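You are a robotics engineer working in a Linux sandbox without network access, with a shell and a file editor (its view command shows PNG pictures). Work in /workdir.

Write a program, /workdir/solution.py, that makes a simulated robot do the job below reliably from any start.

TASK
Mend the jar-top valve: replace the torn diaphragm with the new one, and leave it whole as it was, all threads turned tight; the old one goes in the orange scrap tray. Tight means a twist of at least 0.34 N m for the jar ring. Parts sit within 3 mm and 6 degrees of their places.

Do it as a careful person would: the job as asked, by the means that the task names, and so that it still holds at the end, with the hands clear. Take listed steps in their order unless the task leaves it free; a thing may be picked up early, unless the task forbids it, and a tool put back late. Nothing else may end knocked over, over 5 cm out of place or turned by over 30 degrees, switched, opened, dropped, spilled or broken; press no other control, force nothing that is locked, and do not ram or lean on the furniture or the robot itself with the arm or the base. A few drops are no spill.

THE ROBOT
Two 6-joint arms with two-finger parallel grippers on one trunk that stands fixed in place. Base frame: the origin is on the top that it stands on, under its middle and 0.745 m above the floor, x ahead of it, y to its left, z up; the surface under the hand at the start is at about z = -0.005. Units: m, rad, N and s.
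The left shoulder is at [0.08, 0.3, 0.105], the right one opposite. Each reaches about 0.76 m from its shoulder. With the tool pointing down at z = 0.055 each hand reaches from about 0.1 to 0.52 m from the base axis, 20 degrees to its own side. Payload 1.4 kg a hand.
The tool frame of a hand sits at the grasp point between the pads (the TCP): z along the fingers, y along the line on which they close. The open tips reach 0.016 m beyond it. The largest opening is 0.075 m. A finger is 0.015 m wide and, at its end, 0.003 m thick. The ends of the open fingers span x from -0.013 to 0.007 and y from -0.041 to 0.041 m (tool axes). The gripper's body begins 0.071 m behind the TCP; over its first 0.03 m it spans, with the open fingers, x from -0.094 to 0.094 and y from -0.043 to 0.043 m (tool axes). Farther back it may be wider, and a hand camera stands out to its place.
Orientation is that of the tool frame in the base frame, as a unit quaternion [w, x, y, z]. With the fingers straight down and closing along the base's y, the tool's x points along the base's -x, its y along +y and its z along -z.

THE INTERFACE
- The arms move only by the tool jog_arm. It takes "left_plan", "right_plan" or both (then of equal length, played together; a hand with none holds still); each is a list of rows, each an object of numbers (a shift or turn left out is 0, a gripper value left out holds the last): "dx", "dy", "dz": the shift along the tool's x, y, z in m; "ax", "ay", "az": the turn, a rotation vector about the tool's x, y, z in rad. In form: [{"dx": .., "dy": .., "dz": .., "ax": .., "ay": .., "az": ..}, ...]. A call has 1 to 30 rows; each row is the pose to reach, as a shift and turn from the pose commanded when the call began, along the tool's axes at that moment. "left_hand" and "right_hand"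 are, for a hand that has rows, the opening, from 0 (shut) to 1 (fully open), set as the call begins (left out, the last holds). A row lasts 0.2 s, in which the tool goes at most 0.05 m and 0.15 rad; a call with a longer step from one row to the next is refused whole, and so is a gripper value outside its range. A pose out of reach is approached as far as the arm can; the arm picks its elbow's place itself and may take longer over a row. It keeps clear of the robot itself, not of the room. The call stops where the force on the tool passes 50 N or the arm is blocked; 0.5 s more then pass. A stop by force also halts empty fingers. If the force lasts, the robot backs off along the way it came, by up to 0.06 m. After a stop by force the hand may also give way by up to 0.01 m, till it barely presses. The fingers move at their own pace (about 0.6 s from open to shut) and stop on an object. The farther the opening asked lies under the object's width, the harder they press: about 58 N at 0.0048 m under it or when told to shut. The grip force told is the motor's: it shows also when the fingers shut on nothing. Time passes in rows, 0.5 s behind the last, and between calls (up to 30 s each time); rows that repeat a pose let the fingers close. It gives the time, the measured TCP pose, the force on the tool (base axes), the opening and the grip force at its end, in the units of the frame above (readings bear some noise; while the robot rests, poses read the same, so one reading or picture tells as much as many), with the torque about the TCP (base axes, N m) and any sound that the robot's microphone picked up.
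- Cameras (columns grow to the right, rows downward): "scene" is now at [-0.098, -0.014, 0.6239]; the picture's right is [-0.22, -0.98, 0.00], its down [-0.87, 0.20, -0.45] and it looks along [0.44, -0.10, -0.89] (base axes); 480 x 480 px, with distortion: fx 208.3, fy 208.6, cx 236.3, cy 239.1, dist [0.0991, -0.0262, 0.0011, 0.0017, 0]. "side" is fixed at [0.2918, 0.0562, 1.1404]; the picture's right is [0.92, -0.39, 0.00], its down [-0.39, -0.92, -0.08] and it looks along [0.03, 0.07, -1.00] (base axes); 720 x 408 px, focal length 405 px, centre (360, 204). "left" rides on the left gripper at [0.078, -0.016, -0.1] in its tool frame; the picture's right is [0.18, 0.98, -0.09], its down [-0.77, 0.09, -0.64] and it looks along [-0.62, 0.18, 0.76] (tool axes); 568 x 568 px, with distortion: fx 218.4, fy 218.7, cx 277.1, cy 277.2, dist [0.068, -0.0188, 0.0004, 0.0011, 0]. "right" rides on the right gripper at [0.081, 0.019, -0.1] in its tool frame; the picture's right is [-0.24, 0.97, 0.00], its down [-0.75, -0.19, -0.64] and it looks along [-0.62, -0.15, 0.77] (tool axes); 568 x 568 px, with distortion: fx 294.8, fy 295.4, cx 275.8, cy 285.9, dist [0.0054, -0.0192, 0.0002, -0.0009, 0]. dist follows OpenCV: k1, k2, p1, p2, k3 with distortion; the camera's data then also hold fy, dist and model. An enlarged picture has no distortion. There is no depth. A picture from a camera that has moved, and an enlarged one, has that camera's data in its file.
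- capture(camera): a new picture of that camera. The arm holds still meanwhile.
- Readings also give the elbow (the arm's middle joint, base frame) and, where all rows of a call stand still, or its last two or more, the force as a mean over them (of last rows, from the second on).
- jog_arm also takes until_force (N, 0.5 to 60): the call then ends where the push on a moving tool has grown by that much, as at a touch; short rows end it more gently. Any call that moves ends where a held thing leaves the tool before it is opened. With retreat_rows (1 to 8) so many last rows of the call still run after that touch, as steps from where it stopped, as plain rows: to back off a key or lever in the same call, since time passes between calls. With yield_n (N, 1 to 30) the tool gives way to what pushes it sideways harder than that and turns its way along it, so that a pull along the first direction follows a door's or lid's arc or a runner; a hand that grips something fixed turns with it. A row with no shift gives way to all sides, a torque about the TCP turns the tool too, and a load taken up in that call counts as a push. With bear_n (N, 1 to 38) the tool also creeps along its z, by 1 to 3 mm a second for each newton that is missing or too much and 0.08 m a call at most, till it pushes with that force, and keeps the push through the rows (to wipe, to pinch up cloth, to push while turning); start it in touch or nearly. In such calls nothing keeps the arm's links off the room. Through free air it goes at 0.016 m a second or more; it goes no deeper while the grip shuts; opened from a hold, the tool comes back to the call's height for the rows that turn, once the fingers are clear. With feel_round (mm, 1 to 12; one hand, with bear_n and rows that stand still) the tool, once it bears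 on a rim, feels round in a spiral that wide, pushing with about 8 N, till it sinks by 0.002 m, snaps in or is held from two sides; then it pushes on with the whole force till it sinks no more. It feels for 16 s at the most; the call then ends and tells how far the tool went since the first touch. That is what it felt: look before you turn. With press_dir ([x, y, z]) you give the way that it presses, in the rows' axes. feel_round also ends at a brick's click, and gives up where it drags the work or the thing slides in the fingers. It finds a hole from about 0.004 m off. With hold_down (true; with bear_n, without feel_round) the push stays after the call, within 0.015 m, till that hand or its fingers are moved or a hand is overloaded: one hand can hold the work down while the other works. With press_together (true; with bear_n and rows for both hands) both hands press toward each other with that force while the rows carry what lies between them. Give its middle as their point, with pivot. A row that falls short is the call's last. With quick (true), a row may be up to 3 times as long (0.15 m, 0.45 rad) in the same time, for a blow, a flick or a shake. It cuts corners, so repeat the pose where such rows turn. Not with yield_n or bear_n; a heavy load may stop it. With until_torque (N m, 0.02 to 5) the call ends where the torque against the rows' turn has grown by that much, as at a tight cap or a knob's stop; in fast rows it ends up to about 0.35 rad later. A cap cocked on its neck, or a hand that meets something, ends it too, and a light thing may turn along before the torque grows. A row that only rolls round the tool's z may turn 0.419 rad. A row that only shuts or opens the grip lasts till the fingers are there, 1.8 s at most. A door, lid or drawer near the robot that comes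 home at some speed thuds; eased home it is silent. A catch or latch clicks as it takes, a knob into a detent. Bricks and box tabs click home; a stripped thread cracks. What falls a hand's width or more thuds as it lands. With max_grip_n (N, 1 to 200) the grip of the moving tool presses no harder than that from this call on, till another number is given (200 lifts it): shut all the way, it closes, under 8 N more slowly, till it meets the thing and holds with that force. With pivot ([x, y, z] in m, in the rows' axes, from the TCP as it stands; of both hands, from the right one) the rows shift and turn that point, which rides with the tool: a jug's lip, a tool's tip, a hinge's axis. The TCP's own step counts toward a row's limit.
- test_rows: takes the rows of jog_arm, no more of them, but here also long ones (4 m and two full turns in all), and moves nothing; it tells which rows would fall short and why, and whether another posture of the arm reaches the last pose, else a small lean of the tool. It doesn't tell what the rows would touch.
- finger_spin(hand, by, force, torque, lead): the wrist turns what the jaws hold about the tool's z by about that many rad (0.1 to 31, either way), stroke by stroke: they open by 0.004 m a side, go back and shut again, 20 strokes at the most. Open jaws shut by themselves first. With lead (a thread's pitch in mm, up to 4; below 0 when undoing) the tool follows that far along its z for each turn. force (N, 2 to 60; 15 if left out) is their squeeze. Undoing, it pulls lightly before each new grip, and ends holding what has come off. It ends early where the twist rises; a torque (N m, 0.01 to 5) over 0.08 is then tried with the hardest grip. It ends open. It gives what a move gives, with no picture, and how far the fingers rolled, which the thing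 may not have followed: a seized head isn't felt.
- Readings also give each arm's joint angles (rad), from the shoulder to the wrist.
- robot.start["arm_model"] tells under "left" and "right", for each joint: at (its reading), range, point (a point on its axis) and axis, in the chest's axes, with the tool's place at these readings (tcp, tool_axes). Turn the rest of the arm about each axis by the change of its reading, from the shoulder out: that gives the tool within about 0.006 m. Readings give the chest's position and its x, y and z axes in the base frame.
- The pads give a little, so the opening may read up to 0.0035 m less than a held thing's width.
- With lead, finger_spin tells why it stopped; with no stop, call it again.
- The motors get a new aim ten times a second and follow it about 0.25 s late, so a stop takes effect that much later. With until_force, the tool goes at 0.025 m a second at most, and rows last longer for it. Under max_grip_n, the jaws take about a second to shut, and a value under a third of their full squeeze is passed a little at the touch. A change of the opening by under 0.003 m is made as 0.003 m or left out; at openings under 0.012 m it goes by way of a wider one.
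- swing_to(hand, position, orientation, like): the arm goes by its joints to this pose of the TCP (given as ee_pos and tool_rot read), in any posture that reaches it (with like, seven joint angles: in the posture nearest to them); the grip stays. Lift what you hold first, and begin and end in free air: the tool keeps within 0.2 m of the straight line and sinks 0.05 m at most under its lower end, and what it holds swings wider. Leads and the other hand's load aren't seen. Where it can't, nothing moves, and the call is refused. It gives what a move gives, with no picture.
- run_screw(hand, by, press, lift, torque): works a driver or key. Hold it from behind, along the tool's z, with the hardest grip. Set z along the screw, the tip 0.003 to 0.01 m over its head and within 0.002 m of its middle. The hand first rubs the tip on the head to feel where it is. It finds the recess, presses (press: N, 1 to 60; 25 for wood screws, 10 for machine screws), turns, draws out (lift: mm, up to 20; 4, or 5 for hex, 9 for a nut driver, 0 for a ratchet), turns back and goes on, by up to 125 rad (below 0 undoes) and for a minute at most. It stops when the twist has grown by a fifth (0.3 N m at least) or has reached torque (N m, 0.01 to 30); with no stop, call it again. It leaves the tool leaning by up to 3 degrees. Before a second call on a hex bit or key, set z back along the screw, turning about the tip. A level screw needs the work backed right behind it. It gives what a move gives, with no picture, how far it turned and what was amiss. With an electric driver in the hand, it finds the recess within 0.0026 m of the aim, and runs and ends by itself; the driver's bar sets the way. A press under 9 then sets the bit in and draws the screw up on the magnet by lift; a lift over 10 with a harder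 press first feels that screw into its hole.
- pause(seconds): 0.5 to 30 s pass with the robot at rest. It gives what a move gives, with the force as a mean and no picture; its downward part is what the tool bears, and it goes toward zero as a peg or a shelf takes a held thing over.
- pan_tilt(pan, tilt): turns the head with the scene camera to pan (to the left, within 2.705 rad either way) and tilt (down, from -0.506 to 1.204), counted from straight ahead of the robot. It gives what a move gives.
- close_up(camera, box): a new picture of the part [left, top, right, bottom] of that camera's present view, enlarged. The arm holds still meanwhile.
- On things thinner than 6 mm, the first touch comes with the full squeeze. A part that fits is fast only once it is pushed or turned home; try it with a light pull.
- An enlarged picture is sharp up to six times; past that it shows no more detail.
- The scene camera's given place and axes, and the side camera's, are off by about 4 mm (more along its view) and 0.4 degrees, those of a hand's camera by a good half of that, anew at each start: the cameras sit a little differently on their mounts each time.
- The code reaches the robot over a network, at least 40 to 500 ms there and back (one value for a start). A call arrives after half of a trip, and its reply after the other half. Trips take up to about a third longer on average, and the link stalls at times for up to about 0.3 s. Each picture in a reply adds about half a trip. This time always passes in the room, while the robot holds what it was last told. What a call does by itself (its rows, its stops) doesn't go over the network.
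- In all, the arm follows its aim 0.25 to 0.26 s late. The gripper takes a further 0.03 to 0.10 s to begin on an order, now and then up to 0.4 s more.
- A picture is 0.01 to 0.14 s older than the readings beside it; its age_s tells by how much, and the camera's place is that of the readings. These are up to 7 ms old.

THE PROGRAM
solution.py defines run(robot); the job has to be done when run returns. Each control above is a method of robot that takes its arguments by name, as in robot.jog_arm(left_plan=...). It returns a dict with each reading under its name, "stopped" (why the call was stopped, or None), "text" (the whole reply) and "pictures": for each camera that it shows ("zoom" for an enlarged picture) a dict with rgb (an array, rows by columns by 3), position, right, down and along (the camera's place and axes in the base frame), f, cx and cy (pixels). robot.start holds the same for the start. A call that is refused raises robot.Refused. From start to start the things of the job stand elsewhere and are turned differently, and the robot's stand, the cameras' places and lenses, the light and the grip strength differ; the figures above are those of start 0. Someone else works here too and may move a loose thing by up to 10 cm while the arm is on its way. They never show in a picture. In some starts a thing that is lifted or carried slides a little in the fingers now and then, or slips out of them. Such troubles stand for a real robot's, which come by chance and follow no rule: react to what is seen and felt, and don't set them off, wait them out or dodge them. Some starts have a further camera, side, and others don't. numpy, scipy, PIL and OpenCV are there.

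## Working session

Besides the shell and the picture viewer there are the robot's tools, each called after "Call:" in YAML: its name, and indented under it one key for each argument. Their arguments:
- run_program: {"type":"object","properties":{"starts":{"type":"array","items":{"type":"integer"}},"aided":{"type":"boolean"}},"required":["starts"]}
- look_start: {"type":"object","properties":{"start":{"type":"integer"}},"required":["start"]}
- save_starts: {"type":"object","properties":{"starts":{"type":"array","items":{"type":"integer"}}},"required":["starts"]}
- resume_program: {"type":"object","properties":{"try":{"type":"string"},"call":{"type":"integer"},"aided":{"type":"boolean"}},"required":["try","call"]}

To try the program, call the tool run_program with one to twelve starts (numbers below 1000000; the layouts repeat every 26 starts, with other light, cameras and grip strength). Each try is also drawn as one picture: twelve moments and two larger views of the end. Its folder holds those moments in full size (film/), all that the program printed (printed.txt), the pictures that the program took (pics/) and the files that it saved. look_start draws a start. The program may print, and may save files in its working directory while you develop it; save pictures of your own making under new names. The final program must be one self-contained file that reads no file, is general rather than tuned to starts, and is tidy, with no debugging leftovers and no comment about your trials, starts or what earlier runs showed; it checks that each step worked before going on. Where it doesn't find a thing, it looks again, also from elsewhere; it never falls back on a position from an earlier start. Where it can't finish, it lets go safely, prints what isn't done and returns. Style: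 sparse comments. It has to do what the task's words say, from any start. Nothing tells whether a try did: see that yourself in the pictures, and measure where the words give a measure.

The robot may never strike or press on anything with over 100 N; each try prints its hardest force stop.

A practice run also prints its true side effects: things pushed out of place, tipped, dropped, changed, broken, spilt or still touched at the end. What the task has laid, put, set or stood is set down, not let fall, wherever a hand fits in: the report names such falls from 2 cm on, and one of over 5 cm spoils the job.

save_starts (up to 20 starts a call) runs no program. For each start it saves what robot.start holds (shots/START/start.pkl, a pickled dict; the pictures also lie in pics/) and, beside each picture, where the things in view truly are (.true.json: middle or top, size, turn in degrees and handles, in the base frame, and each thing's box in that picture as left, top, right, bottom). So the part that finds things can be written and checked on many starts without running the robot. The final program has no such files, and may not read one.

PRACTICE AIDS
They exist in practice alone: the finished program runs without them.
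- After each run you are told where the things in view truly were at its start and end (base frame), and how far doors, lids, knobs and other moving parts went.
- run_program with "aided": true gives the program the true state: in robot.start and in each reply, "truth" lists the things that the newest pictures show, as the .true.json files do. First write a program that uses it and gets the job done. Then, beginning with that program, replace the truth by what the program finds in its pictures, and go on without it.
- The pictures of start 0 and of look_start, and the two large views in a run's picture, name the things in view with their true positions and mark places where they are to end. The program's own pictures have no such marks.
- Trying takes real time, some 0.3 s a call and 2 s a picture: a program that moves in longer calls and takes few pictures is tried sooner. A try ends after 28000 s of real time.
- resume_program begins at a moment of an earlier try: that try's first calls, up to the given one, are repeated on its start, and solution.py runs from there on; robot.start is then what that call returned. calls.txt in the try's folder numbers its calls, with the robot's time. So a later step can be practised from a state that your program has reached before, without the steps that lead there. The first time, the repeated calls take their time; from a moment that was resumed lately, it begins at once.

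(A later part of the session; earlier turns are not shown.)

```bash
cd /workdir && cat src/h_job.py
```

```text
# ---------------------------------------------------------------- the job

ASIDE, TRAY, VALVE = "out of the valve", "into the scrap tray", "into the valve"
STEPS = [(RING, ASIDE), (BONNET, ASIDE), (SPRING, ASIDE), (TORN, TRAY),
         (NEW, VALVE), (SPRING, VALVE), (BONNET, VALVE), (RING, VALVE)]
LEAD = 0.003 / (2 * np.pi)
# The ring needs 0.34 N m; the wrist reads its own friction too.
TWIST = 0.63


class Job:
    def __init__(self, robot):
        self.link = Link(robot)
        self.arms = [Arm(self.link, side) for side in ("left", "right")]
        self.bench = Bench(self.link, self.arms)
        self.arm = None
        self.load, self.width, self.gape = None, None, OPEN
        self.finds, self.failed = [], []

    # ------------------------------------------------------------ getting ready

    def prepare(self):
        self.link.call("pan_tilt", pan=0.0, tilt=1.0)
        self.bench.find_top(self.bench.scene())
        for arm in self.arms:
            high, parked = arm.eased(moved(arm.aim, 0.025 * UP)), self.bench.parking(arm)
            arm.go(between(arm.aim, high, 0.02, 0.1) + [high] + between(high, parked, 0.03, 0.1), width=OPEN)
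        for pan, tilt in ((0.0, 1.0), (0.3, 0.9), (-0.3, 0.9)):
            self.link.call("pan_tilt", pan=pan, tilt=tilt)
            if self.bench.survey():
                break
        else:
            raise Trouble("the valve is not to be seen")
        self.arms.sort(key=lambda arm: norm(arm.base - self.bench.valve.middle))
        self.find_tray()
        self.find(NEW)

    def park(self, arm, azimuth=PARKED):
        goal = self.bench.parking(arm, azimuth)
        if norm(gap(arm.aim, goal)[0]) > 0.03:
            arm.go(Planner(self.bench, arm, arm.width).route(goal, 0.08))

    def use(self, arm):
        self.arm = arm
        for other in self.arms:
            if other is not arm:
                self.park(other)
        if not arm.calibrated:
            self.calibrate()

    def travel(self, goal, width=None):
        planner = Planner(self.bench, self.arm, max(width or 0, self.arm.width), load=self.load)
        self.arm.go(planner.route(goal, 0.06 if self.load is None else 0.032), width=width)

    def face(self, point, roll, least=0.0):
        """Point the open hand at point from a little way off, rolled so and slanting by at least so much."""
        arm, planner = self.arm, Planner(self.bench, self.arm, OPEN)
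        for slant in np.arange(least, 1.1, 0.1):
            R = rz(arm.azimuth(point)) @ rexp([0, -slant, 0]) @ rz(roll) @ DOWN
            for distance in (0.125, 0.15 + 0.1 * slant):
                goal = pose(R, point - R[:, 2] * distance)
                if arm.reaches(goal) and planner.room(goal)[0] > 0.02:
                    self.travel(goal, OPEN)
                    return True
        return False

    def calibrate(self):
        """Find the arm's errors from pictures of the valve; the first arm also finds the valve's size."""
        arm, bench = self.arm, self.bench
        if not arm.find_mount():
            raise Trouble(f"the {arm.side} camera does not show its fingers")
        valve, sights = bench.valve, []
        free_size = 0.0 if any(other.calibrated for other in self.arms) else 0.012
        spread = np.array([0.015, 0.012, 0.012, 0.045, 0.04, 0.04, 0.02, 0.02, 0.02, free_size])

        def misfit(x):
            misses = [gap(valve.T, arm.true(reading, (x * spread)[:9]) @ arm.mount
                          @ pose(seen[:3, :3], seen[:3, 3] * (1 + x[9] * free_size))) for reading, seen in sights]
            return np.r_[(np.array(misses) / [[0.0006], [0.003]]).ravel(), x]

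        x = np.zeros(10)
        for roll, least in ((0, 0.0), (0.9, 0.0), (-0.9, 0.0), (0, 0.4), (0.3, 0.7)):
            if not self.face(valve.middle, roll, least):
                continue
            view = arm.look()
            doubt = (0.003, 0.003, 0.01) if sights else (0.012, 0.008, 0.05)
            seen, found = locate(view, valve, *doubt, bench.things()[1:], spin=doubt[2])
            if found > 0.35:
                sights.append((arm.reading, inv(view.T) @ seen.T))
                x = least_squares(misfit, x).x
                arm.correct((x * spread)[:9])
        if len(sights) < 2:
            raise Trouble(f"the {arm.side} camera does not find the valve")
        bench.valve = Thing(FIXTURE, valve.T, valve.scale * (1 + x[9] * free_size))
        for thing in bench.loose.values():
            thing.scale = bench.valve.scale
        arm.calibrated = True

    # ------------------------------------------------------------ looking

    def scenes(self):
        """Pictures of the whole bench, with the arms out of the way in one place after another."""
        for azimuth in (PARKED, 1.0, -0.5):
            for arm in self.arms:
                self.park(arm, azimuth)
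            yield self.bench.scene()

    def find_tray(self):
        if not any(self.bench.find_tray(view) for view in self.scenes()):
            raise Trouble("the scrap tray is not to be seen")

    def sights(self, part):
        """Enlarged pictures of the places where a lost part may lie, each with its place."""
        bench = self.bench

        def by_hand(points):
            return ((self.arm.look(point, 0.06), point) for point in points)

        if self.arm is not None:
            yield from by_hand(bench.strays(self.arm.look(), part))
        for whole, roll in zip(self.scenes(), (0, 1.8, -1.8)):
            for view in (whole, bench.scene(bench.valve.middle, 0.17)):
                yield from ((bench.scene(point, 0.06), point) for point in bench.strays(view, part))
            self.use(self.arms[0])
            if self.face(bench.valve.middle, roll):
                yield from by_hand([bench.in_valve(part, part.rest).middle, *bench.strays(self.arm.look(), part)])
        yield from by_hand(bench.valve.world(list(product(range(-75, 76, 30), (-33, 33), [18]))))

    def find(self, part):
        """Look until the part is surely seen, else take the best sight; a place found before counts for less."""
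        best = None, LIKELY
        for view, point in self.sights(part):
            thing, found = self.bench.identify(view, part, point)
            found -= 0.05 * sum(norm(thing.middle - place) < 0.015 for place in self.finds)
            best = max(best, (thing, found), key=quality)
            if found > part.enough + 0.14:
                break
        if best[0] is None:
            raise Trouble(f"the {part.name} is not to be seen")
        self.bench.loose[part] = best[0]
        self.finds.append(best[0].middle)

    @property
    def held(self):
        return self.load.at(self.arm.tool @ self.load.T)

    def see_valve(self):
        others = self.bench.things()[1:] + ([] if self.load is None else [self.held])
        valve, found = locate(self.arm.look(), self.bench.valve, 0.0015, 0.0015, 0.005, others, spin=0.005)
        if found < 0.3:
            raise Trouble("the valve's plate is not where it should be")
        self.bench.valve = valve

    def see_load(self, part, slid=0.003):
        """Find how the part sits in the fingers; it may have slid or swung since it was last seen."""
        self.check_grip(part)
        view, others = self.arm.look(self.held.middle, self.held.size + 0.01), self.bench.things()
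        held, found = likeliest([locate(view, self.held, 0.002, slid, tilt, others) for tilt in (0.015, 0.2)])
        if found < part.enough:
            raise Trouble(f"the {part.name} is not seen in the fingers")
        self.load = held.at(inv(self.arm.tool) @ held.T)

    def see_part(self, part, doubt):
        """Look for the part where it should lie, and forget its place if it is not there."""
        thing = self.bench.thing(part)
        guesses = [(thing, 0.015), (thing, 0.25)]
        if part is RING and not self.in_mouth(part):
            guesses.append((thing.flipped(), 0.25))
        self.bench.forget(part)
        view, others = self.arm.look(thing.middle, thing.size + 3 * doubt + 0.004), self.bench.things()
        upward = max(doubt / 3, 0.0018)
        thing, found = likeliest([locate(view, guess, doubt, upward, tilt, others) for guess, tilt in guesses])
        if found < part.enough:
            raise Trouble(f"the {part.name} is not where it was")
        if part is SPRING and not self.bench.in_mouth(thing.middle):
            thing = self.bench.rested(part, thing.T[:3, :3], thing.middle)
        self.bench.loose[part] = thing

    def see_seated(self, part):
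        self.see_valve()
        self.see_part(part, 0.002)
        if not self.bench.in_place(part):
            raise Trouble(f"the {part.name} does not sit right")
        self.bench.forget(part)
        self.bench.seated.append(part)

    def see_tray(self):
        view = self.arm.look()
        view.hidden |= view.fill(self.held.hulls(), 4)
        if not self.bench.find_tray(view):
            raise Trouble("the scrap tray is not where it was")

    # ------------------------------------------------------------ planning

    def opening(self, width):
        return min(width * self.bench.valve.scale + (0.02 if width > 20 else 0.013), OPEN)

    def grasps(self, part, pitch):
        """Tool poses that close across the part's axis, leaning by pitch about the line on which they close."""
        thing = self.bench.thing(part)
        axis, point = thing.T[:3, 2], thing.point(part.grip(thing)[0])
        for angle in HEADINGS + np.arctan2(axis[1], axis[0]):
            across = rz(angle)[:, 1]
            if abs(across @ axis) < 0.15:
                R = rexp(swing(across, unit(across - axis * (across @ axis)))) @ rz(angle) @ DOWN @ rexp([0, pitch, 0])
                yield pointing(point, R, self.bench.floor(point))

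    def settings(self, planner, part, load, R, place, tilt):
        """Ranked tool poses that put the load, whose axes are R now, into the valve or down at place, tilted so."""
        if place is VALVE:
            goal = load.at(pose(tilted(R, 0), self.bench.in_valve(part).point(0)))
        else:
            goal = self.bench.lying(part, tilted(R, tilt), self.bench.tray.mean(0) if place is TRAY else place)
        poses = [about(goal.middle, angle * UP) @ goal.T @ inv(load.T) for angle in HEADINGS]
        if part in (BONNET, SPRING) and lean(R) < 0.6:
            # These go back turned as they were.
            return planner.ranked(poses, lambda T: 5 * norm(gap(T, poses[0])[1]))
        # A lying part is set upright most easily when its top points at the arm.
        away = unit(goal.middle - planner.arm.base) * (tilt > 1.2)
        return planner.ranked(poses, lambda T: norm(away) + (T @ load.T)[:3, 2] @ away)

    def ends(self, part, goal, arm):
        """Where and how tilted the arm might put the part next: (what is then left to do, place, tilt)."""
        bench = self.bench
        thing, tray = bench.thing(part), bench.tray.mean(0)
        if goal is not ASIDE:
            yield 0, goal, lean(thing.T) * (goal is TRAY and lean(thing.T) > 1.2)
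        last = tray if goal is TRAY else bench.valve.middle
        arms = [arm, min(self.arms, key=lambda other: norm(other.base - last))]
        spots = bench.spots(part, arms, [thing.middle, last], 8)
        for tilt in np.radians(part.frees):
            for rank, spot in enumerate(spots):
                if tilt < lean(thing.T) + (0.15 if norm((spot - thing.middle)[:2]) > 0.05 else -0.5):
                    yield 3 * (goal is not ASIDE) + 3 * tilt + 0.15 * rank, spot, tilt

    def failures(self, grasp):
        return sum(norm(shift) < 0.01 and norm(turn) < 0.45 for shift, turn in (gap(T, grasp) for T in self.failed))

    def refuge(self, part):
        """A spot and a tilt at which the hand can put its load down."""
        planner = Planner(self.bench, self.arm, self.gape, [part])
        for tilt, spot in product(np.radians(part.frees), self.bench.spots(part, [self.arm], [self.held.middle], 12)):
            if self.settings(planner, part, self.load, self.held.T[:3, :3], spot, tilt):
                return spot, tilt
        raise Trouble(f"there is no place for the {part.name}")

    def plan(self, part, goal, arms):
        """The cheapest next move for the part, if there is one: arm, grasp, place and tilt."""
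        bench, best = self.bench, (np.inf,)
        thing = bench.thing(part)
        width = self.opening(part.grip(thing)[1])
        for arm in arms:
            outside, inside = (Planner(bench, arm, width, but, ahead=True) for but in ([part], [part, FIXTURE]))
            ends = list(self.ends(part, goal, arm))
            taking = inside if self.in_mouth(part) else outside
            for pitch in PITCHES:
                grasps = taking.ranked(self.grasps(part, pitch), self.failures)
                for cost, grasp in grasps[:2] + grasps[3::3]:
                    cost += 2 * abs(pitch) + 0.8 * (arm is not self.arms[0])
                    load = thing.at(inv(grasp) @ thing.T)
                    for rest, place, tilt in ends:
                        if cost + rest < best[0] and (place is not VALVE or lean(load.T) > np.pi - 0.3):
                            planner = inside if place is VALVE else outside
                            for more, _ in self.settings(planner, part, load, thing.T[:3, :3], place, tilt)[:1]:
                                if cost + rest + more < best[0]:
                                    best = cost + rest + more, arm, grasp, place, tilt
        return best[1:]

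    def plan_pinch(self, part):
        """Any way at all to take the part between the fingers: arm, grasp and opening."""
        thing, options = self.bench.thing(part), []
        for arm in self.arms:
            planner = Planner(self.bench, arm, OPEN, [part], ahead=True)
            for angle, pitch in product(HEADINGS, PITCHES):
                R = rz(angle) @ DOWN @ rexp([0, pitch, 0])
                across = (np.vstack(thing.hulls()) - thing.middle) @ R[:, 1]
                point = thing.middle + R[:, 1] * (across.max() + across.min()) / 2
                grasp, planner.width = pointing(point, R, self.bench.floor(point)), min(np.ptp(across) + 0.009, OPEN)
                cost = min(planner.cost(grasp), planner.cost(grasp, -0.012) + 5)
                options.append((cost + 2 * abs(pitch) + self.failures(grasp), arm, grasp, planner.width))
        best = min(options, key=lambda option: option[0])
        if best[0] == np.inf:
            raise Trouble(f"no hand gets at the {part.name} where it lies")
        return best[1:]

    # ------------------------------------------------------------ handling

    def bring(self, part, goal):
        """Move the part until it is seen where it belongs, starting afresh after each trouble."""
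        self.failed = []
        for _ in range(24):
            if self.failed and goal is TRAY:
                self.find_tray()
            if self.bench.thing(part) is None:
                self.find(part)
            if self.arrived(part, goal):
                return
            planned = self.plan(part, goal, self.arms)
            arm, grasp, *more = planned or self.plan_pinch(part)
            if self.failed and more[0] is VALVE and self.bench.seated and not self.in_mouth(part):
                self.review(self.bench.seated[-1])
            try:
                self.use(arm)
                place, tilt = self.pick(part, goal) if planned else self.pinch(part, grasp, *more)
                if place is VALVE:
                    self.insert(part)
                else:
                    self.set_down(part, place, tilt)
            except Trouble:
                self.failed.append(grasp)
                self.recover(part)
                if len(self.failed) > 10:
                    raise
        raise Trouble(f"the {part.name} does not get {goal}")

    def review(self, part):
        """After a trouble, see to it that the part put in before still sits in its place."""
        try:
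            self.use(self.arms[0])
            if self.face(self.bench.valve.middle, 0):
                self.see_seated(part)
        except Trouble:
            self.bring(part, VALVE)

    def recover(self, part):
        """Put down what is still held, and get the hand clear."""
        arm = self.arm
        try:
            if self.load is not None and self.holds(part):
                self.rise(self.clearance(part, self.held))
                return self.set_down(part, *self.refuge(part))
        except Trouble:
            self.bench.forget(part)
        if self.load is not None and self.holds(part):
            height = self.held.heights().min() - self.bench.floor(self.held.middle)
            arm.follow(between(arm.aim, moved(arm.aim, -height * UP), 0.005, 0.1), until_force=10)
        self.release()
        arm.follow([arm.eased(T) for T in between(arm.aim, moved(arm.aim, 0.04 * UP), 0.008, 0.1)])

    def in_mouth(self, part):
        return self.bench.in_mouth(self.bench.thing(part).middle)

    def arrived(self, part, goal):
        if goal is VALVE:
            return part in self.bench.seated
        if goal is TRAY:
            return self.bench.depth_in_tray(self.bench.thing(part).middle) > 0.02
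        return not self.in_mouth(part)

    def hover(self, thing, grasp, width):
        """Bring the open hand over the grasp, clear of the thing; tells by how much."""
        above, self.gape = thing.heights().max() - apply(grasp, PAD)[2] + 0.022, width
        self.travel(self.arm.eased(moved(grasp, above * UP)), width)
        return above

    def approach(self, part, goal):
        """Come over the part and look at it, until it is seen where the grasp was planned for."""
        bench = self.bench
        for _ in range(3):
            thing = bench.thing(part)
            planned = self.plan(part, goal, [self.arm])
            if not planned:
                raise Trouble(f"the hand does not get at the {part.name}")
            _, grasp, place, tilt = planned
            above = self.hover(thing, grasp, self.opening(part.grip(thing)[1]))
            if part in bench.seated:
                self.see_valve()
            else:
                self.see_part(part, 0.008)
            now = bench.thing(part)
            if norm(now.middle - thing.middle) < 0.008 and norm(swing(thing.T[:3, 2], now.T[:3, 2])) < 0.07:
                break
        return thing, grasp, above, place, tilt

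    def pick(self, part, goal):
        arm, bench = self.arm, self.bench
        thing, grasp, above, place, tilt = self.approach(part, goal)
        height, self.width, force = part.grip(thing)

        def over(rise):
            return arm.eased(moved(grasp, bench.thing(part).point(height) - thing.point(height) + rise * UP))

        arm.settle(over(above - 0.01), 0.001)
        arm.settle(over(0), 0.001)
        if self.in_mouth(part):
            self.see_valve()
        self.see_part(part, 0.002)
        arm.settle(over(0), 0.0007)
        if part is RING and self.in_mouth(part) and lean(bench.thing(part).T) < 0.1:
            self.unscrew()
        else:
            arm.grip(force)
            self.load = thing.at(inv(arm.tool) @ bench.thing(part).T)
            self.load.T[1, 3] -= self.load.point(height)[1]
        bench.forget(part)
        self.see_load(part, 0.001)
        self.rise(self.clearance(part, self.held))
        self.check_grip(part)
        return place, tilt

    def pinch(self, part, grasp, width):
        """Lift the part out of a tight corner, to be put down in the open as it lies."""
        arm, bench = self.arm, self.bench
        before = bench.thing(part)
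        self.hover(before, grasp, width)
        self.see_part(part, 0.008)
        thing = bench.thing(part)
        arm.settle(moved(grasp, thing.middle - before.middle), 0.001)
        arm.grip(part.force)
        bench.forget(part)
        self.load, self.width = thing.at(inv(arm.tool) @ thing.T), max(arm.width / thing.scale, 8)
        self.rise(0.016)
        self.check_grip(part)
        return bench.spots(part, [arm], [thing.middle, bench.valve.middle], 1)[0], lean(thing.T)

    def clearance(self, part, thing):
        """How far the part has to rise before it may go sideways."""
        x, y, z = self.bench.valve.local(thing.point(0))
        return max(part.clear + 8 - z, 5) * self.bench.valve.scale if np.hypot(x, y) < 30 else 0.016

    def holds(self, part):
        width = self.width * self.bench.valve.scale
        return min(width - 0.0045, 0.8 * width) < self.arm.width < width + 0.003

    def check_grip(self, part):
        if not self.holds(part):
            raise Trouble(f"the fingers do not hold the {part.name}")

    def rise(self, height):
        pivot = PAD if self.load is None else self.load.middle
        poses = between(self.arm.aim, moved(self.arm.aim, height * UP), 0.006, 0.1)
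        self.arm.go([self.arm.eased(T, pivot) for T in poses])

    def release(self):
        self.arm.open(self.gape)
        self.load = None

    def setting(self, part, place, tilt):
        planner = Planner(self.bench, self.arm, self.gape, [part] + [FIXTURE] * (place is VALVE))
        for more in (0, 0.1, 0.2):
            for _, T in self.settings(planner, part, self.load, self.held.T[:3, :3], place, tilt + more):
                return T
        raise Trouble(f"the hand cannot put the {part.name} down as it holds it")

    def set_down(self, part, place, tilt):
        arm, bench = self.arm, self.bench
        if place is TRAY:
            self.travel(arm.eased(moved(self.setting(part, place, tilt), 0.045 * UP)))
            self.see_tray()
        goal = self.setting(part, place, tilt)
        lying = self.load.at(goal @ self.load.T)
        self.travel(moved(goal, 0.014 * UP))
        self.see_load(part)
        lying = bench.lying(part, tilted(self.held.T[:3, :3], lean(lying.T)), lying.middle)
        goal = lying.T @ inv(self.load.T)
        arm.settle(moved(goal, 0.007 * UP), 0.001)
        arm.move(moved(goal, -0.004 * UP), 0.003)
        if place is not TRAY and tilt == 0 and lean(goal) > np.pi - 0.5:
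            bench.touches.append(self.held.middle - UP * (lying.middle[2] - bench.floor(lying.middle)))
        arm.move(goal)
        bench.loose[part] = bench.rested(part, tilted(lying.T[:3, :3], tilt), self.held.middle)
        self.release()
        self.rise(0.03)
        self.see_part(part, 0.003)

    def holding_at(self, part, height, R):
        """The tool's pose that holds the load on the valve's axis at this height, with axes as near R as may be."""
        seat = self.bench.in_valve(part, height).T
        R = R @ self.load.T[:3, :3]
        T = pose(rexp(swing(R[:, 2], seat[:3, 2])) @ R, seat[:3, 3]) @ inv(self.load.T)
        return self.arm.eased(T, self.load.middle)

    def align(self, part, height, R, within):
        for _ in range(4):
            self.arm.settle(self.holding_at(part, height, R), within * 0.7, 0.005)
            self.see_valve()
            self.see_load(part)
            if lean(self.load.T) < np.pi - 0.4:
                raise Trouble(f"the {part.name} has swung in the fingers")
            shift, turn = gap(self.arm.tool, self.holding_at(part, height, R))
            if norm(shift[:2]) < within and norm(turn) < 50 * within:
                return

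    def insert(self, part):
        arm, bench = self.arm, self.bench
        R = self.setting(part, VALVE, 0)[:3, :3]
        self.travel(self.holding_at(part, part.clear + 12, R))
        for _ in range(4):
            self.align(part, part.clear + 8, R, 0.0015)
            self.align(part, part.gate + 3, R, part.play * MM)
            arm.move(self.holding_at(part, part.rest - 4, R), 0.002)
            self.see_valve()
            reached = bench.height(self.held)
            self.see_load(part)
            if max(reached, bench.height(self.held)) < part.rest + 2.5 and lean(self.held.T) < 0.16 * part.play:
                break
            self.rise(0.012)
        else:
            raise Trouble(f"the {part.name} does not go home")
        if part is RING:
            self.screw_on()
        else:
            arm.move(moved(arm.aim, 0.003 * UP))
            self.release()
        bench.loose[part] = bench.in_valve(part)
        self.rise(0.03)
        self.see_seated(part)

    # ------------------------------------------------------------ the thread

    def screwed(self, T, angle, rise=0.0):
        return moved(about(self.bench.valve.middle, angle * self.bench.valve.T[:3, 2]) @ T, rise * UP)

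    def stroke_ends(self):
        """How far the hand on the ring may turn from where it is: clockwise (below zero) and the other way."""
        planner = Planner(self.bench, self.arm, OPEN, [FIXTURE, RING])
        ends = []
        for way in (-1, 1):
            angle = 0.0
            while abs(angle) < 1.6 and np.isfinite(planner.cost(self.screwed(self.arm.aim, angle + way * 0.1))):
                angle += way * 0.1
            ends.append(angle)
        if ends[1] - ends[0] < 0.35:
            raise Trouble("the hand has no room to turn the jar ring")
        middle = np.clip(0, ends[0] + 0.9, ends[1] - 0.9)
        return max(ends[0], middle - 0.9), min(ends[1], middle + 0.9)

    def regrip(self, T):
        self.arm.open(OPEN)
        self.arm.settle(T, 0.001, turn=0.13)
        self.arm.grip(RING.force)
        self.check_grip(RING)

    def unscrew(self):
        """Turn the ring off stroke by stroke, pulling lightly, till it comes up with the hand."""
        arm, ring = self.arm, self.bench.thing(RING)
        start, (first, last), rise = arm.aim, self.stroke_ends(), 0.0
        for _ in range(int(16 / (last - first)) + 2):
            self.regrip(self.screwed(start, first, rise))
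            low = arm.tool[2, 3]
            arm.go([self.screwed(start, a, rise + 0.005 + (a - first) * LEAD) for a in np.linspace(first, last, 18)])
            rise += (last - first) * LEAD
            arm.move(self.screwed(start, last, rise + 0.012))
            if arm.tool[2, 3] - low > 0.006:
                self.load = ring.at(inv(start) @ ring.T)
                return
            arm.move(self.screwed(start, last, rise + 0.002))
        raise Trouble("the jar ring does not come off")

    def screw_on(self):
        """Turn the ring on stroke by stroke, pressing lightly, till it stands still under the twist."""
        arm, bench = self.arm, self.bench
        start, rise = self.holding_at(RING, RING.seat, arm.aim[:3, :3]), RING.thread * MM
        first, last = self.stroke_ends()
        self.load, bench.loose[RING] = None, self.held
        for _ in range(int(22 / (last - first)) + 3):
            tight = self.stroke(start, first, rise)
            arm.open(OPEN)
            self.see_valve()
            self.see_part(RING, 0.001)
            if tight:
                return
            rise = max(bench.height(bench.loose[RING]) - RING.seat, 0) * MM
            self.regrip(self.screwed(start, last, rise))
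        raise Trouble("the jar ring does not get tight")

    def stroke(self, start, end, rise):
        """Turn the ring clockwise as far as end, near its seat in small steps. Tells whether it is tight."""
        arm = self.arm
        begin = gap(start, arm.aim)[1][2]

        def turned(angle):
            return self.screwed(start, angle, rise + (angle - begin) * LEAD - 0.003)

        runs_to = max(end, begin - (rise - 0.0007) / LEAD)
        arm.follow([turned(angle) for angle in np.arange(begin, runs_to, -0.08)], until_torque=0.4)
        angle, twists = gap(start, arm.aim)[1][2], [0.0] * 20
        while angle > end + 0.08:
            angle -= 0.025 if twists[-1] > 0.3 else 0.07
            arm.go([turned(angle)] * 2)
            twists.append(arm.read("moment")[2])
            slipping = norm(gap(arm.aim, arm.tool)[0][:2]) > 0.004 or min(twists[-20:]) > 0.5
            if slipping or np.mean(twists[-2:]) > TWIST:
                arm.go([turned(gap(start, arm.tool)[1][2] - 0.01)] * 2)
                return twists[-1] > 0.5
        return False

    # ------------------------------------------------------------ ending

    def retire(self):
        """Get the hands clear of the work."""
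        for arm in self.arms:
            try:
                self.park(arm)
            except Trouble as trouble:
                print(f"The {arm.side} hand is not drawn back: {trouble}.")


def run(robot):
    job = Job(robot)
    steps = list(STEPS)
    try:
        job.prepare()
        while steps:
            job.bring(*steps[0])
            steps.pop(0)
    except Trouble as trouble:
        print(f"Stopped: {trouble}. Not done:", "; ".join(f"{part.name} {goal}" for part, goal in steps))
    job.retire()
```

Call:
run_program:
  starts: [0,4,12,13,23,24,21,22,25,7]
  aided: true

```text
start 0: the program ran to its end; ended at 1501 s after 775 calls; force stops 0; side effects: none; picture: runs/027_start0/film.png
truly, at the start (base frame, m): new diaphragm middle [0.082, -0.137, 0.006], turned 171.0 degrees; valve bonnet middle [0.353, 0.129, 0.074], turned -102.0 degrees; jar ring middle [0.353, 0.129, 0.053], turned -16.0 degrees; orange scrap tray top [0.302, -0.168, -0.001], turned -107.0 degrees; scrap tray middle [0.302, -0.168, 0.01], turned -107.0 degrees; leaflet middle [0.644, 0.199, 0.128], turned -119.0 degrees
truly, at the end (base frame, m): new diaphragm middle [0.354, 0.13, 0.051], turned -39.0 degrees; valve bonnet middle [0.354, 0.129, 0.074], turned -102.0 degrees; jar ring middle [0.353, 0.129, 0.052], turned -59.0 degrees; torn diaphragm middle [0.304, -0.167, 0.01], turned 124.0 degrees; orange scrap tray top [0.302, -0.168, -0.001], turned -107.0 degrees; scrap tray middle [0.302, -0.168, 0.01], turned -107.0 degrees; leaflet middle [0.644, 0.199, 0.128], turned -119.0 degrees

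start 4: the program ran to its end; ended at 880 s after 476 calls; force stops 0; side effects: none; picture: runs/027_start4/film.png
truly, at the start (base frame, m): new diaphragm middle [0.328, -0.27, 0.006], turned 157.0 degrees; valve bonnet middle [0.316, 0.158, 0.081], turned -91.0 degrees; jar ring middle [0.316, 0.158, 0.058], turned -91.0 degrees; orange scrap tray top [0.209, -0.01, -0.002], turned 159.0 degrees; leaflet middle [0.577, 0.285, 0.133], turned -111.0 degrees; scrap tray middle [0.209, -0.01, 0.009], turned 159.0 degrees
truly, at the end (base frame, m): new diaphragm middle [0.316, 0.158, 0.056], turned -143.0 degrees; valve bonnet middle [0.316, 0.159, 0.081], turned -91.0 degrees; jar ring middle [0.316, 0.158, 0.058], turned -4.0 degrees; torn diaphragm middle [0.21, -0.015, 0.01], turned -135.0 degrees; orange scrap tray top [0.208, -0.012, -0.002], turned 161.0 degrees; leaflet middle [0.577, 0.285, 0.133], turned -111.0 degrees; scrap tray middle [0.208, -0.012, 0.009], turned 161.0 degrees

start 12: the program ran to its end; ended at 2220 s after 886 calls; force stops 0; side effects: none; picture: runs/027_start12/film.png
truly, at the start (base frame, m): new diaphragm middle [0.331, -0.036, 0.011], turned 74.0 degrees; valve bonnet middle [0.338, 0.191, 0.078], turned -103.0 degrees; jar ring middle [0.338, 0.191, 0.057], turned -103.0 degrees; orange scrap tray top [0.208, 0.106, 0.003], turned -158.0 degrees; scrap tray middle [0.208, 0.106, 0.014], turned -158.0 degrees; leaflet middle [0.624, 0.056, 0.139], turned -95.0 degrees
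truly, at the end (base frame, m): new diaphragm middle [0.338, 0.191, 0.055], turned 104.0 degrees; valve bonnet middle [0.337, 0.191, 0.078], turned -103.0 degrees; jar ring middle [0.338, 0.191, 0.057], turned 85.0 degrees; torn diaphragm middle [0.21, 0.103, 0.015], turned -135.0 degrees; orange scrap tray top [0.207, 0.106, 0.003], turned -159.0 degrees; scrap tray middle [0.207, 0.106, 0.014], turned -159.0 degrees

start 13: the program ran to its end; ended at 769 s after 354 calls; force stops 0; side effects: none; picture: runs/027_start13/film.png
truly, at the start (base frame, m): new diaphragm middle [0.243, -0.093, 0.003], turned 30.0 degrees; valve bonnet middle [0.256, 0.09, 0.075], turned -105.0 degrees; jar ring middle [0.256, 0.09, 0.053], turned -64.0 degrees; orange scrap tray top [0.194, -0.218, -0.005], turned -100.0 degrees; scrap tray middle [0.194, -0.218, 0.005], turned -100.0 degrees; leaflet middle [0.56, 0.053, 0.123], turned -114.0 degrees
truly, at the end (base frame, m): new diaphragm middle [0.255, 0.09, 0.051], turned 120.0 degrees; valve spring middle [0.255, 0.09, 0.058], turned -106.0 degrees; valve bonnet middle [0.08, 0.177, 0.008], turned 78.0 degrees; jar ring middle [0.075, 0.104, 0.001], turned -29.0 degrees; torn diaphragm middle [0.191, -0.219, 0.007], turned -105.0 degrees; orange scrap tray top [0.194, -0.218, -0.005], turned -100.0 degrees; scrap tray middle [0.194, -0.218, 0.005], turned -100.0 degrees
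Stopped: an arm fell short. Not done: bonnet into the valve; jar ring into the valve

start 23: the program ran to its end; ended at 1457 s after 731 calls; force stops 0; side effects: none; picture: runs/027_start23/film.png
truly, at the start (base frame, m): new diaphragm middle [0.192, 0.084, 0.003], turned 59.0 degrees; valve bonnet middle [0.275, 0.281, 0.069], turned -79.0 degrees; jar ring middle [0.275, 0.281, 0.048], turned -79.0 degrees; orange scrap tray top [0.342, -0.034, -0.005], turned -81.0 degrees; leaflet middle [0.553, 0.323, 0.121], turned -91.0 degrees; scrap tray middle [0.342, -0.034, 0.006], turned -81.0 degrees
truly, at the end (base frame, m): new diaphragm middle [0.274, 0.281, 0.047], turned 75.0 degrees; valve bonnet middle [0.274, 0.281, 0.069], turned 84.0 degrees; jar ring middle [0.275, 0.281, 0.048], turned -157.0 degrees; torn diaphragm middle [0.342, -0.035, 0.006], turned -109.0 degrees; orange scrap tray top [0.342, -0.034, -0.005], turned -81.0 degrees; leaflet middle [0.553, 0.323, 0.121], turned -91.0 degrees; scrap tray middle [0.342, -0.034, 0.006], turned -81.0 degrees

start 24: the program ran to its end; ended at 770 s after 494 calls; force stops 0; side effects: none; picture: runs/027_start24/film.png
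truly, at the start (base frame, m): new diaphragm middle [0.378, -0.391, 0.005], turned 108.0 degrees; valve bonnet middle [0.298, 0.145, 0.076], turned -82.0 degrees; jar ring middle [0.298, 0.145, 0.055], turned 140.0 degrees; orange scrap tray top [0.361, -0.136, -0.003], turned -70.0 degrees; leaflet middle [0.501, 0.208, 0.117], turned -101.0 degrees; scrap tray middle [0.361, -0.136, 0.007], turned -70.0 degrees
truly, at the end (base frame, m): new diaphragm middle [0.297, 0.145, 0.052], turned -115.0 degrees; valve bonnet middle [0.298, 0.146, 0.076], turned -121.0 degrees; jar ring middle [0.298, 0.145, 0.053], turned -111.0 degrees; torn diaphragm middle [0.358, -0.137, 0.009], turned -142.0 degrees; orange scrap tray top [0.361, -0.136, -0.003], turned -70.0 degrees; scrap tray middle [0.361, -0.136, 0.007], turned -70.0 degrees; leaflet middle [0.501, 0.208, 0.117], turned -101.0 degrees

start 21: the program ran to its end; ended at 2558 s after 664 calls; force stops 0; side effects: none; picture: runs/027_start21/film.png
truly, at the start (base frame, m): new diaphragm middle [0.129, 0.001, 0.005], turned 57.0 degrees; valve bonnet middle [0.337, 0.046, 0.081], turned -94.0 degrees; jar ring middle [0.337, 0.046, 0.057], turned -94.0 degrees; orange scrap tray top [0.223, -0.165, -0.004], turned -106.0 degrees; scrap tray middle [0.223, -0.165, 0.007], turned -106.0 degrees; leaflet middle [0.552, -0.033, 0.124], turned -109.0 degrees
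truly, at the end (base frame, m): new diaphragm middle [0.337, 0.045, 0.056], turned 42.0 degrees; valve bonnet middle [0.336, 0.046, 0.081], turned -100.0 degrees; jar ring middle [0.337, 0.046, 0.057], turned 29.0 degrees; torn diaphragm middle [0.225, -0.164, 0.009], turned -15.0 degrees; orange scrap tray top [0.223, -0.165, -0.004], turned -106.0 degrees; scrap tray middle [0.223, -0.165, 0.007], turned -106.0 degrees

start 22: the program ran to its end; ended at 1061 s after 534 calls; force stops 0; side effects: none; picture: runs/027_start22/film.png
truly, at the start (base frame, m): new diaphragm middle [0.094, 0.05, 0.011], turned -14.0 degrees; valve bonnet middle [0.288, 0.191, 0.084], turned -87.0 degrees; jar ring middle [0.288, 0.191, 0.061], turned -87.0 degrees; orange scrap tray top [0.328, -0.122, 0.003], turned -83.0 degrees; leaflet middle [0.535, 0.251, 0.136], turned -76.0 degrees; scrap tray middle [0.328, -0.122, 0.013], turned -83.0 degrees
truly, at the end (base frame, m): new diaphragm middle [0.288, 0.191, 0.059], turned 155.0 degrees; valve bonnet middle [0.288, 0.191, 0.084], turned -87.0 degrees; jar ring middle [0.288, 0.191, 0.061], turned -131.0 degrees; torn diaphragm middle [0.33, -0.122, 0.015], turned 153.0 degrees; orange scrap tray top [0.328, -0.122, 0.003], turned -83.0 degrees; scrap tray middle [0.328, -0.122, 0.013], turned -83.0 degrees; leaflet middle [0.535, 0.251, 0.136], turned -76.0 degrees

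start 25: the program ran to its end; ended at 977 s after 522 calls; force stops 0; side effects: none; picture: runs/027_start25/film.png
truly, at the start (base frame, m): new diaphragm middle [0.433, 0.137, 0.009], turned -74.0 degrees; valve bonnet middle [0.347, 0.129, 0.081], turned -105.0 degrees; jar ring middle [0.347, 0.129, 0.058], turned -105.0 degrees; orange scrap tray top [0.293, -0.169, 0.001], turned -117.0 degrees; scrap tray middle [0.293, -0.169, 0.012], turned -117.0 degrees; leaflet middle [0.545, 0.002, 0.13], turned -107.0 degrees
truly, at the end (base frame, m): new diaphragm middle [0.347, 0.128, 0.057], turned -15.0 degrees; valve bonnet middle [0.346, 0.129, 0.081], turned -105.0 degrees; jar ring middle [0.347, 0.129, 0.058], turned -146.0 degrees; torn diaphragm middle [0.294, -0.172, 0.016], turned -140.0 degrees; orange scrap tray top [0.293, -0.169, 0.001], turned -117.0 degrees; scrap tray middle [0.293, -0.169, 0.012], turned -117.0 degrees

start 7: the program ran to its end; ended at 1045 s after 551 calls; force stops 0; side effects: none; picture: runs/027_start7/film.png
truly, at the start (base frame, m): new diaphragm middle [0.274, 0.126, 0.008], turned 90.0 degrees; valve bonnet middle [0.302, 0.064, 0.075], turned -120.0 degrees; jar ring middle [0.302, 0.064, 0.054], turned -120.0 degrees; orange scrap tray top [0.225, -0.176, 0.0], turned 156.0 degrees; scrap tray middle [0.225, -0.176, 0.011], turned 156.0 degrees; leaflet middle [0.53, 0.003, 0.137], turned -123.0 degrees
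truly, at the end (base frame, m): new diaphragm middle [0.302, 0.064, 0.052], turned 101.0 degrees; valve bonnet middle [0.302, 0.064, 0.075], turned 45.0 degrees; jar ring middle [0.302, 0.064, 0.054], turned 152.0 degrees; torn diaphragm middle [0.227, -0.175, 0.012], turned -120.0 degrees; orange scrap tray top [0.225, -0.176, 0.0], turned 156.0 degrees; scrap tray middle [0.225, -0.176, 0.011], turned 156.0 degrees
```

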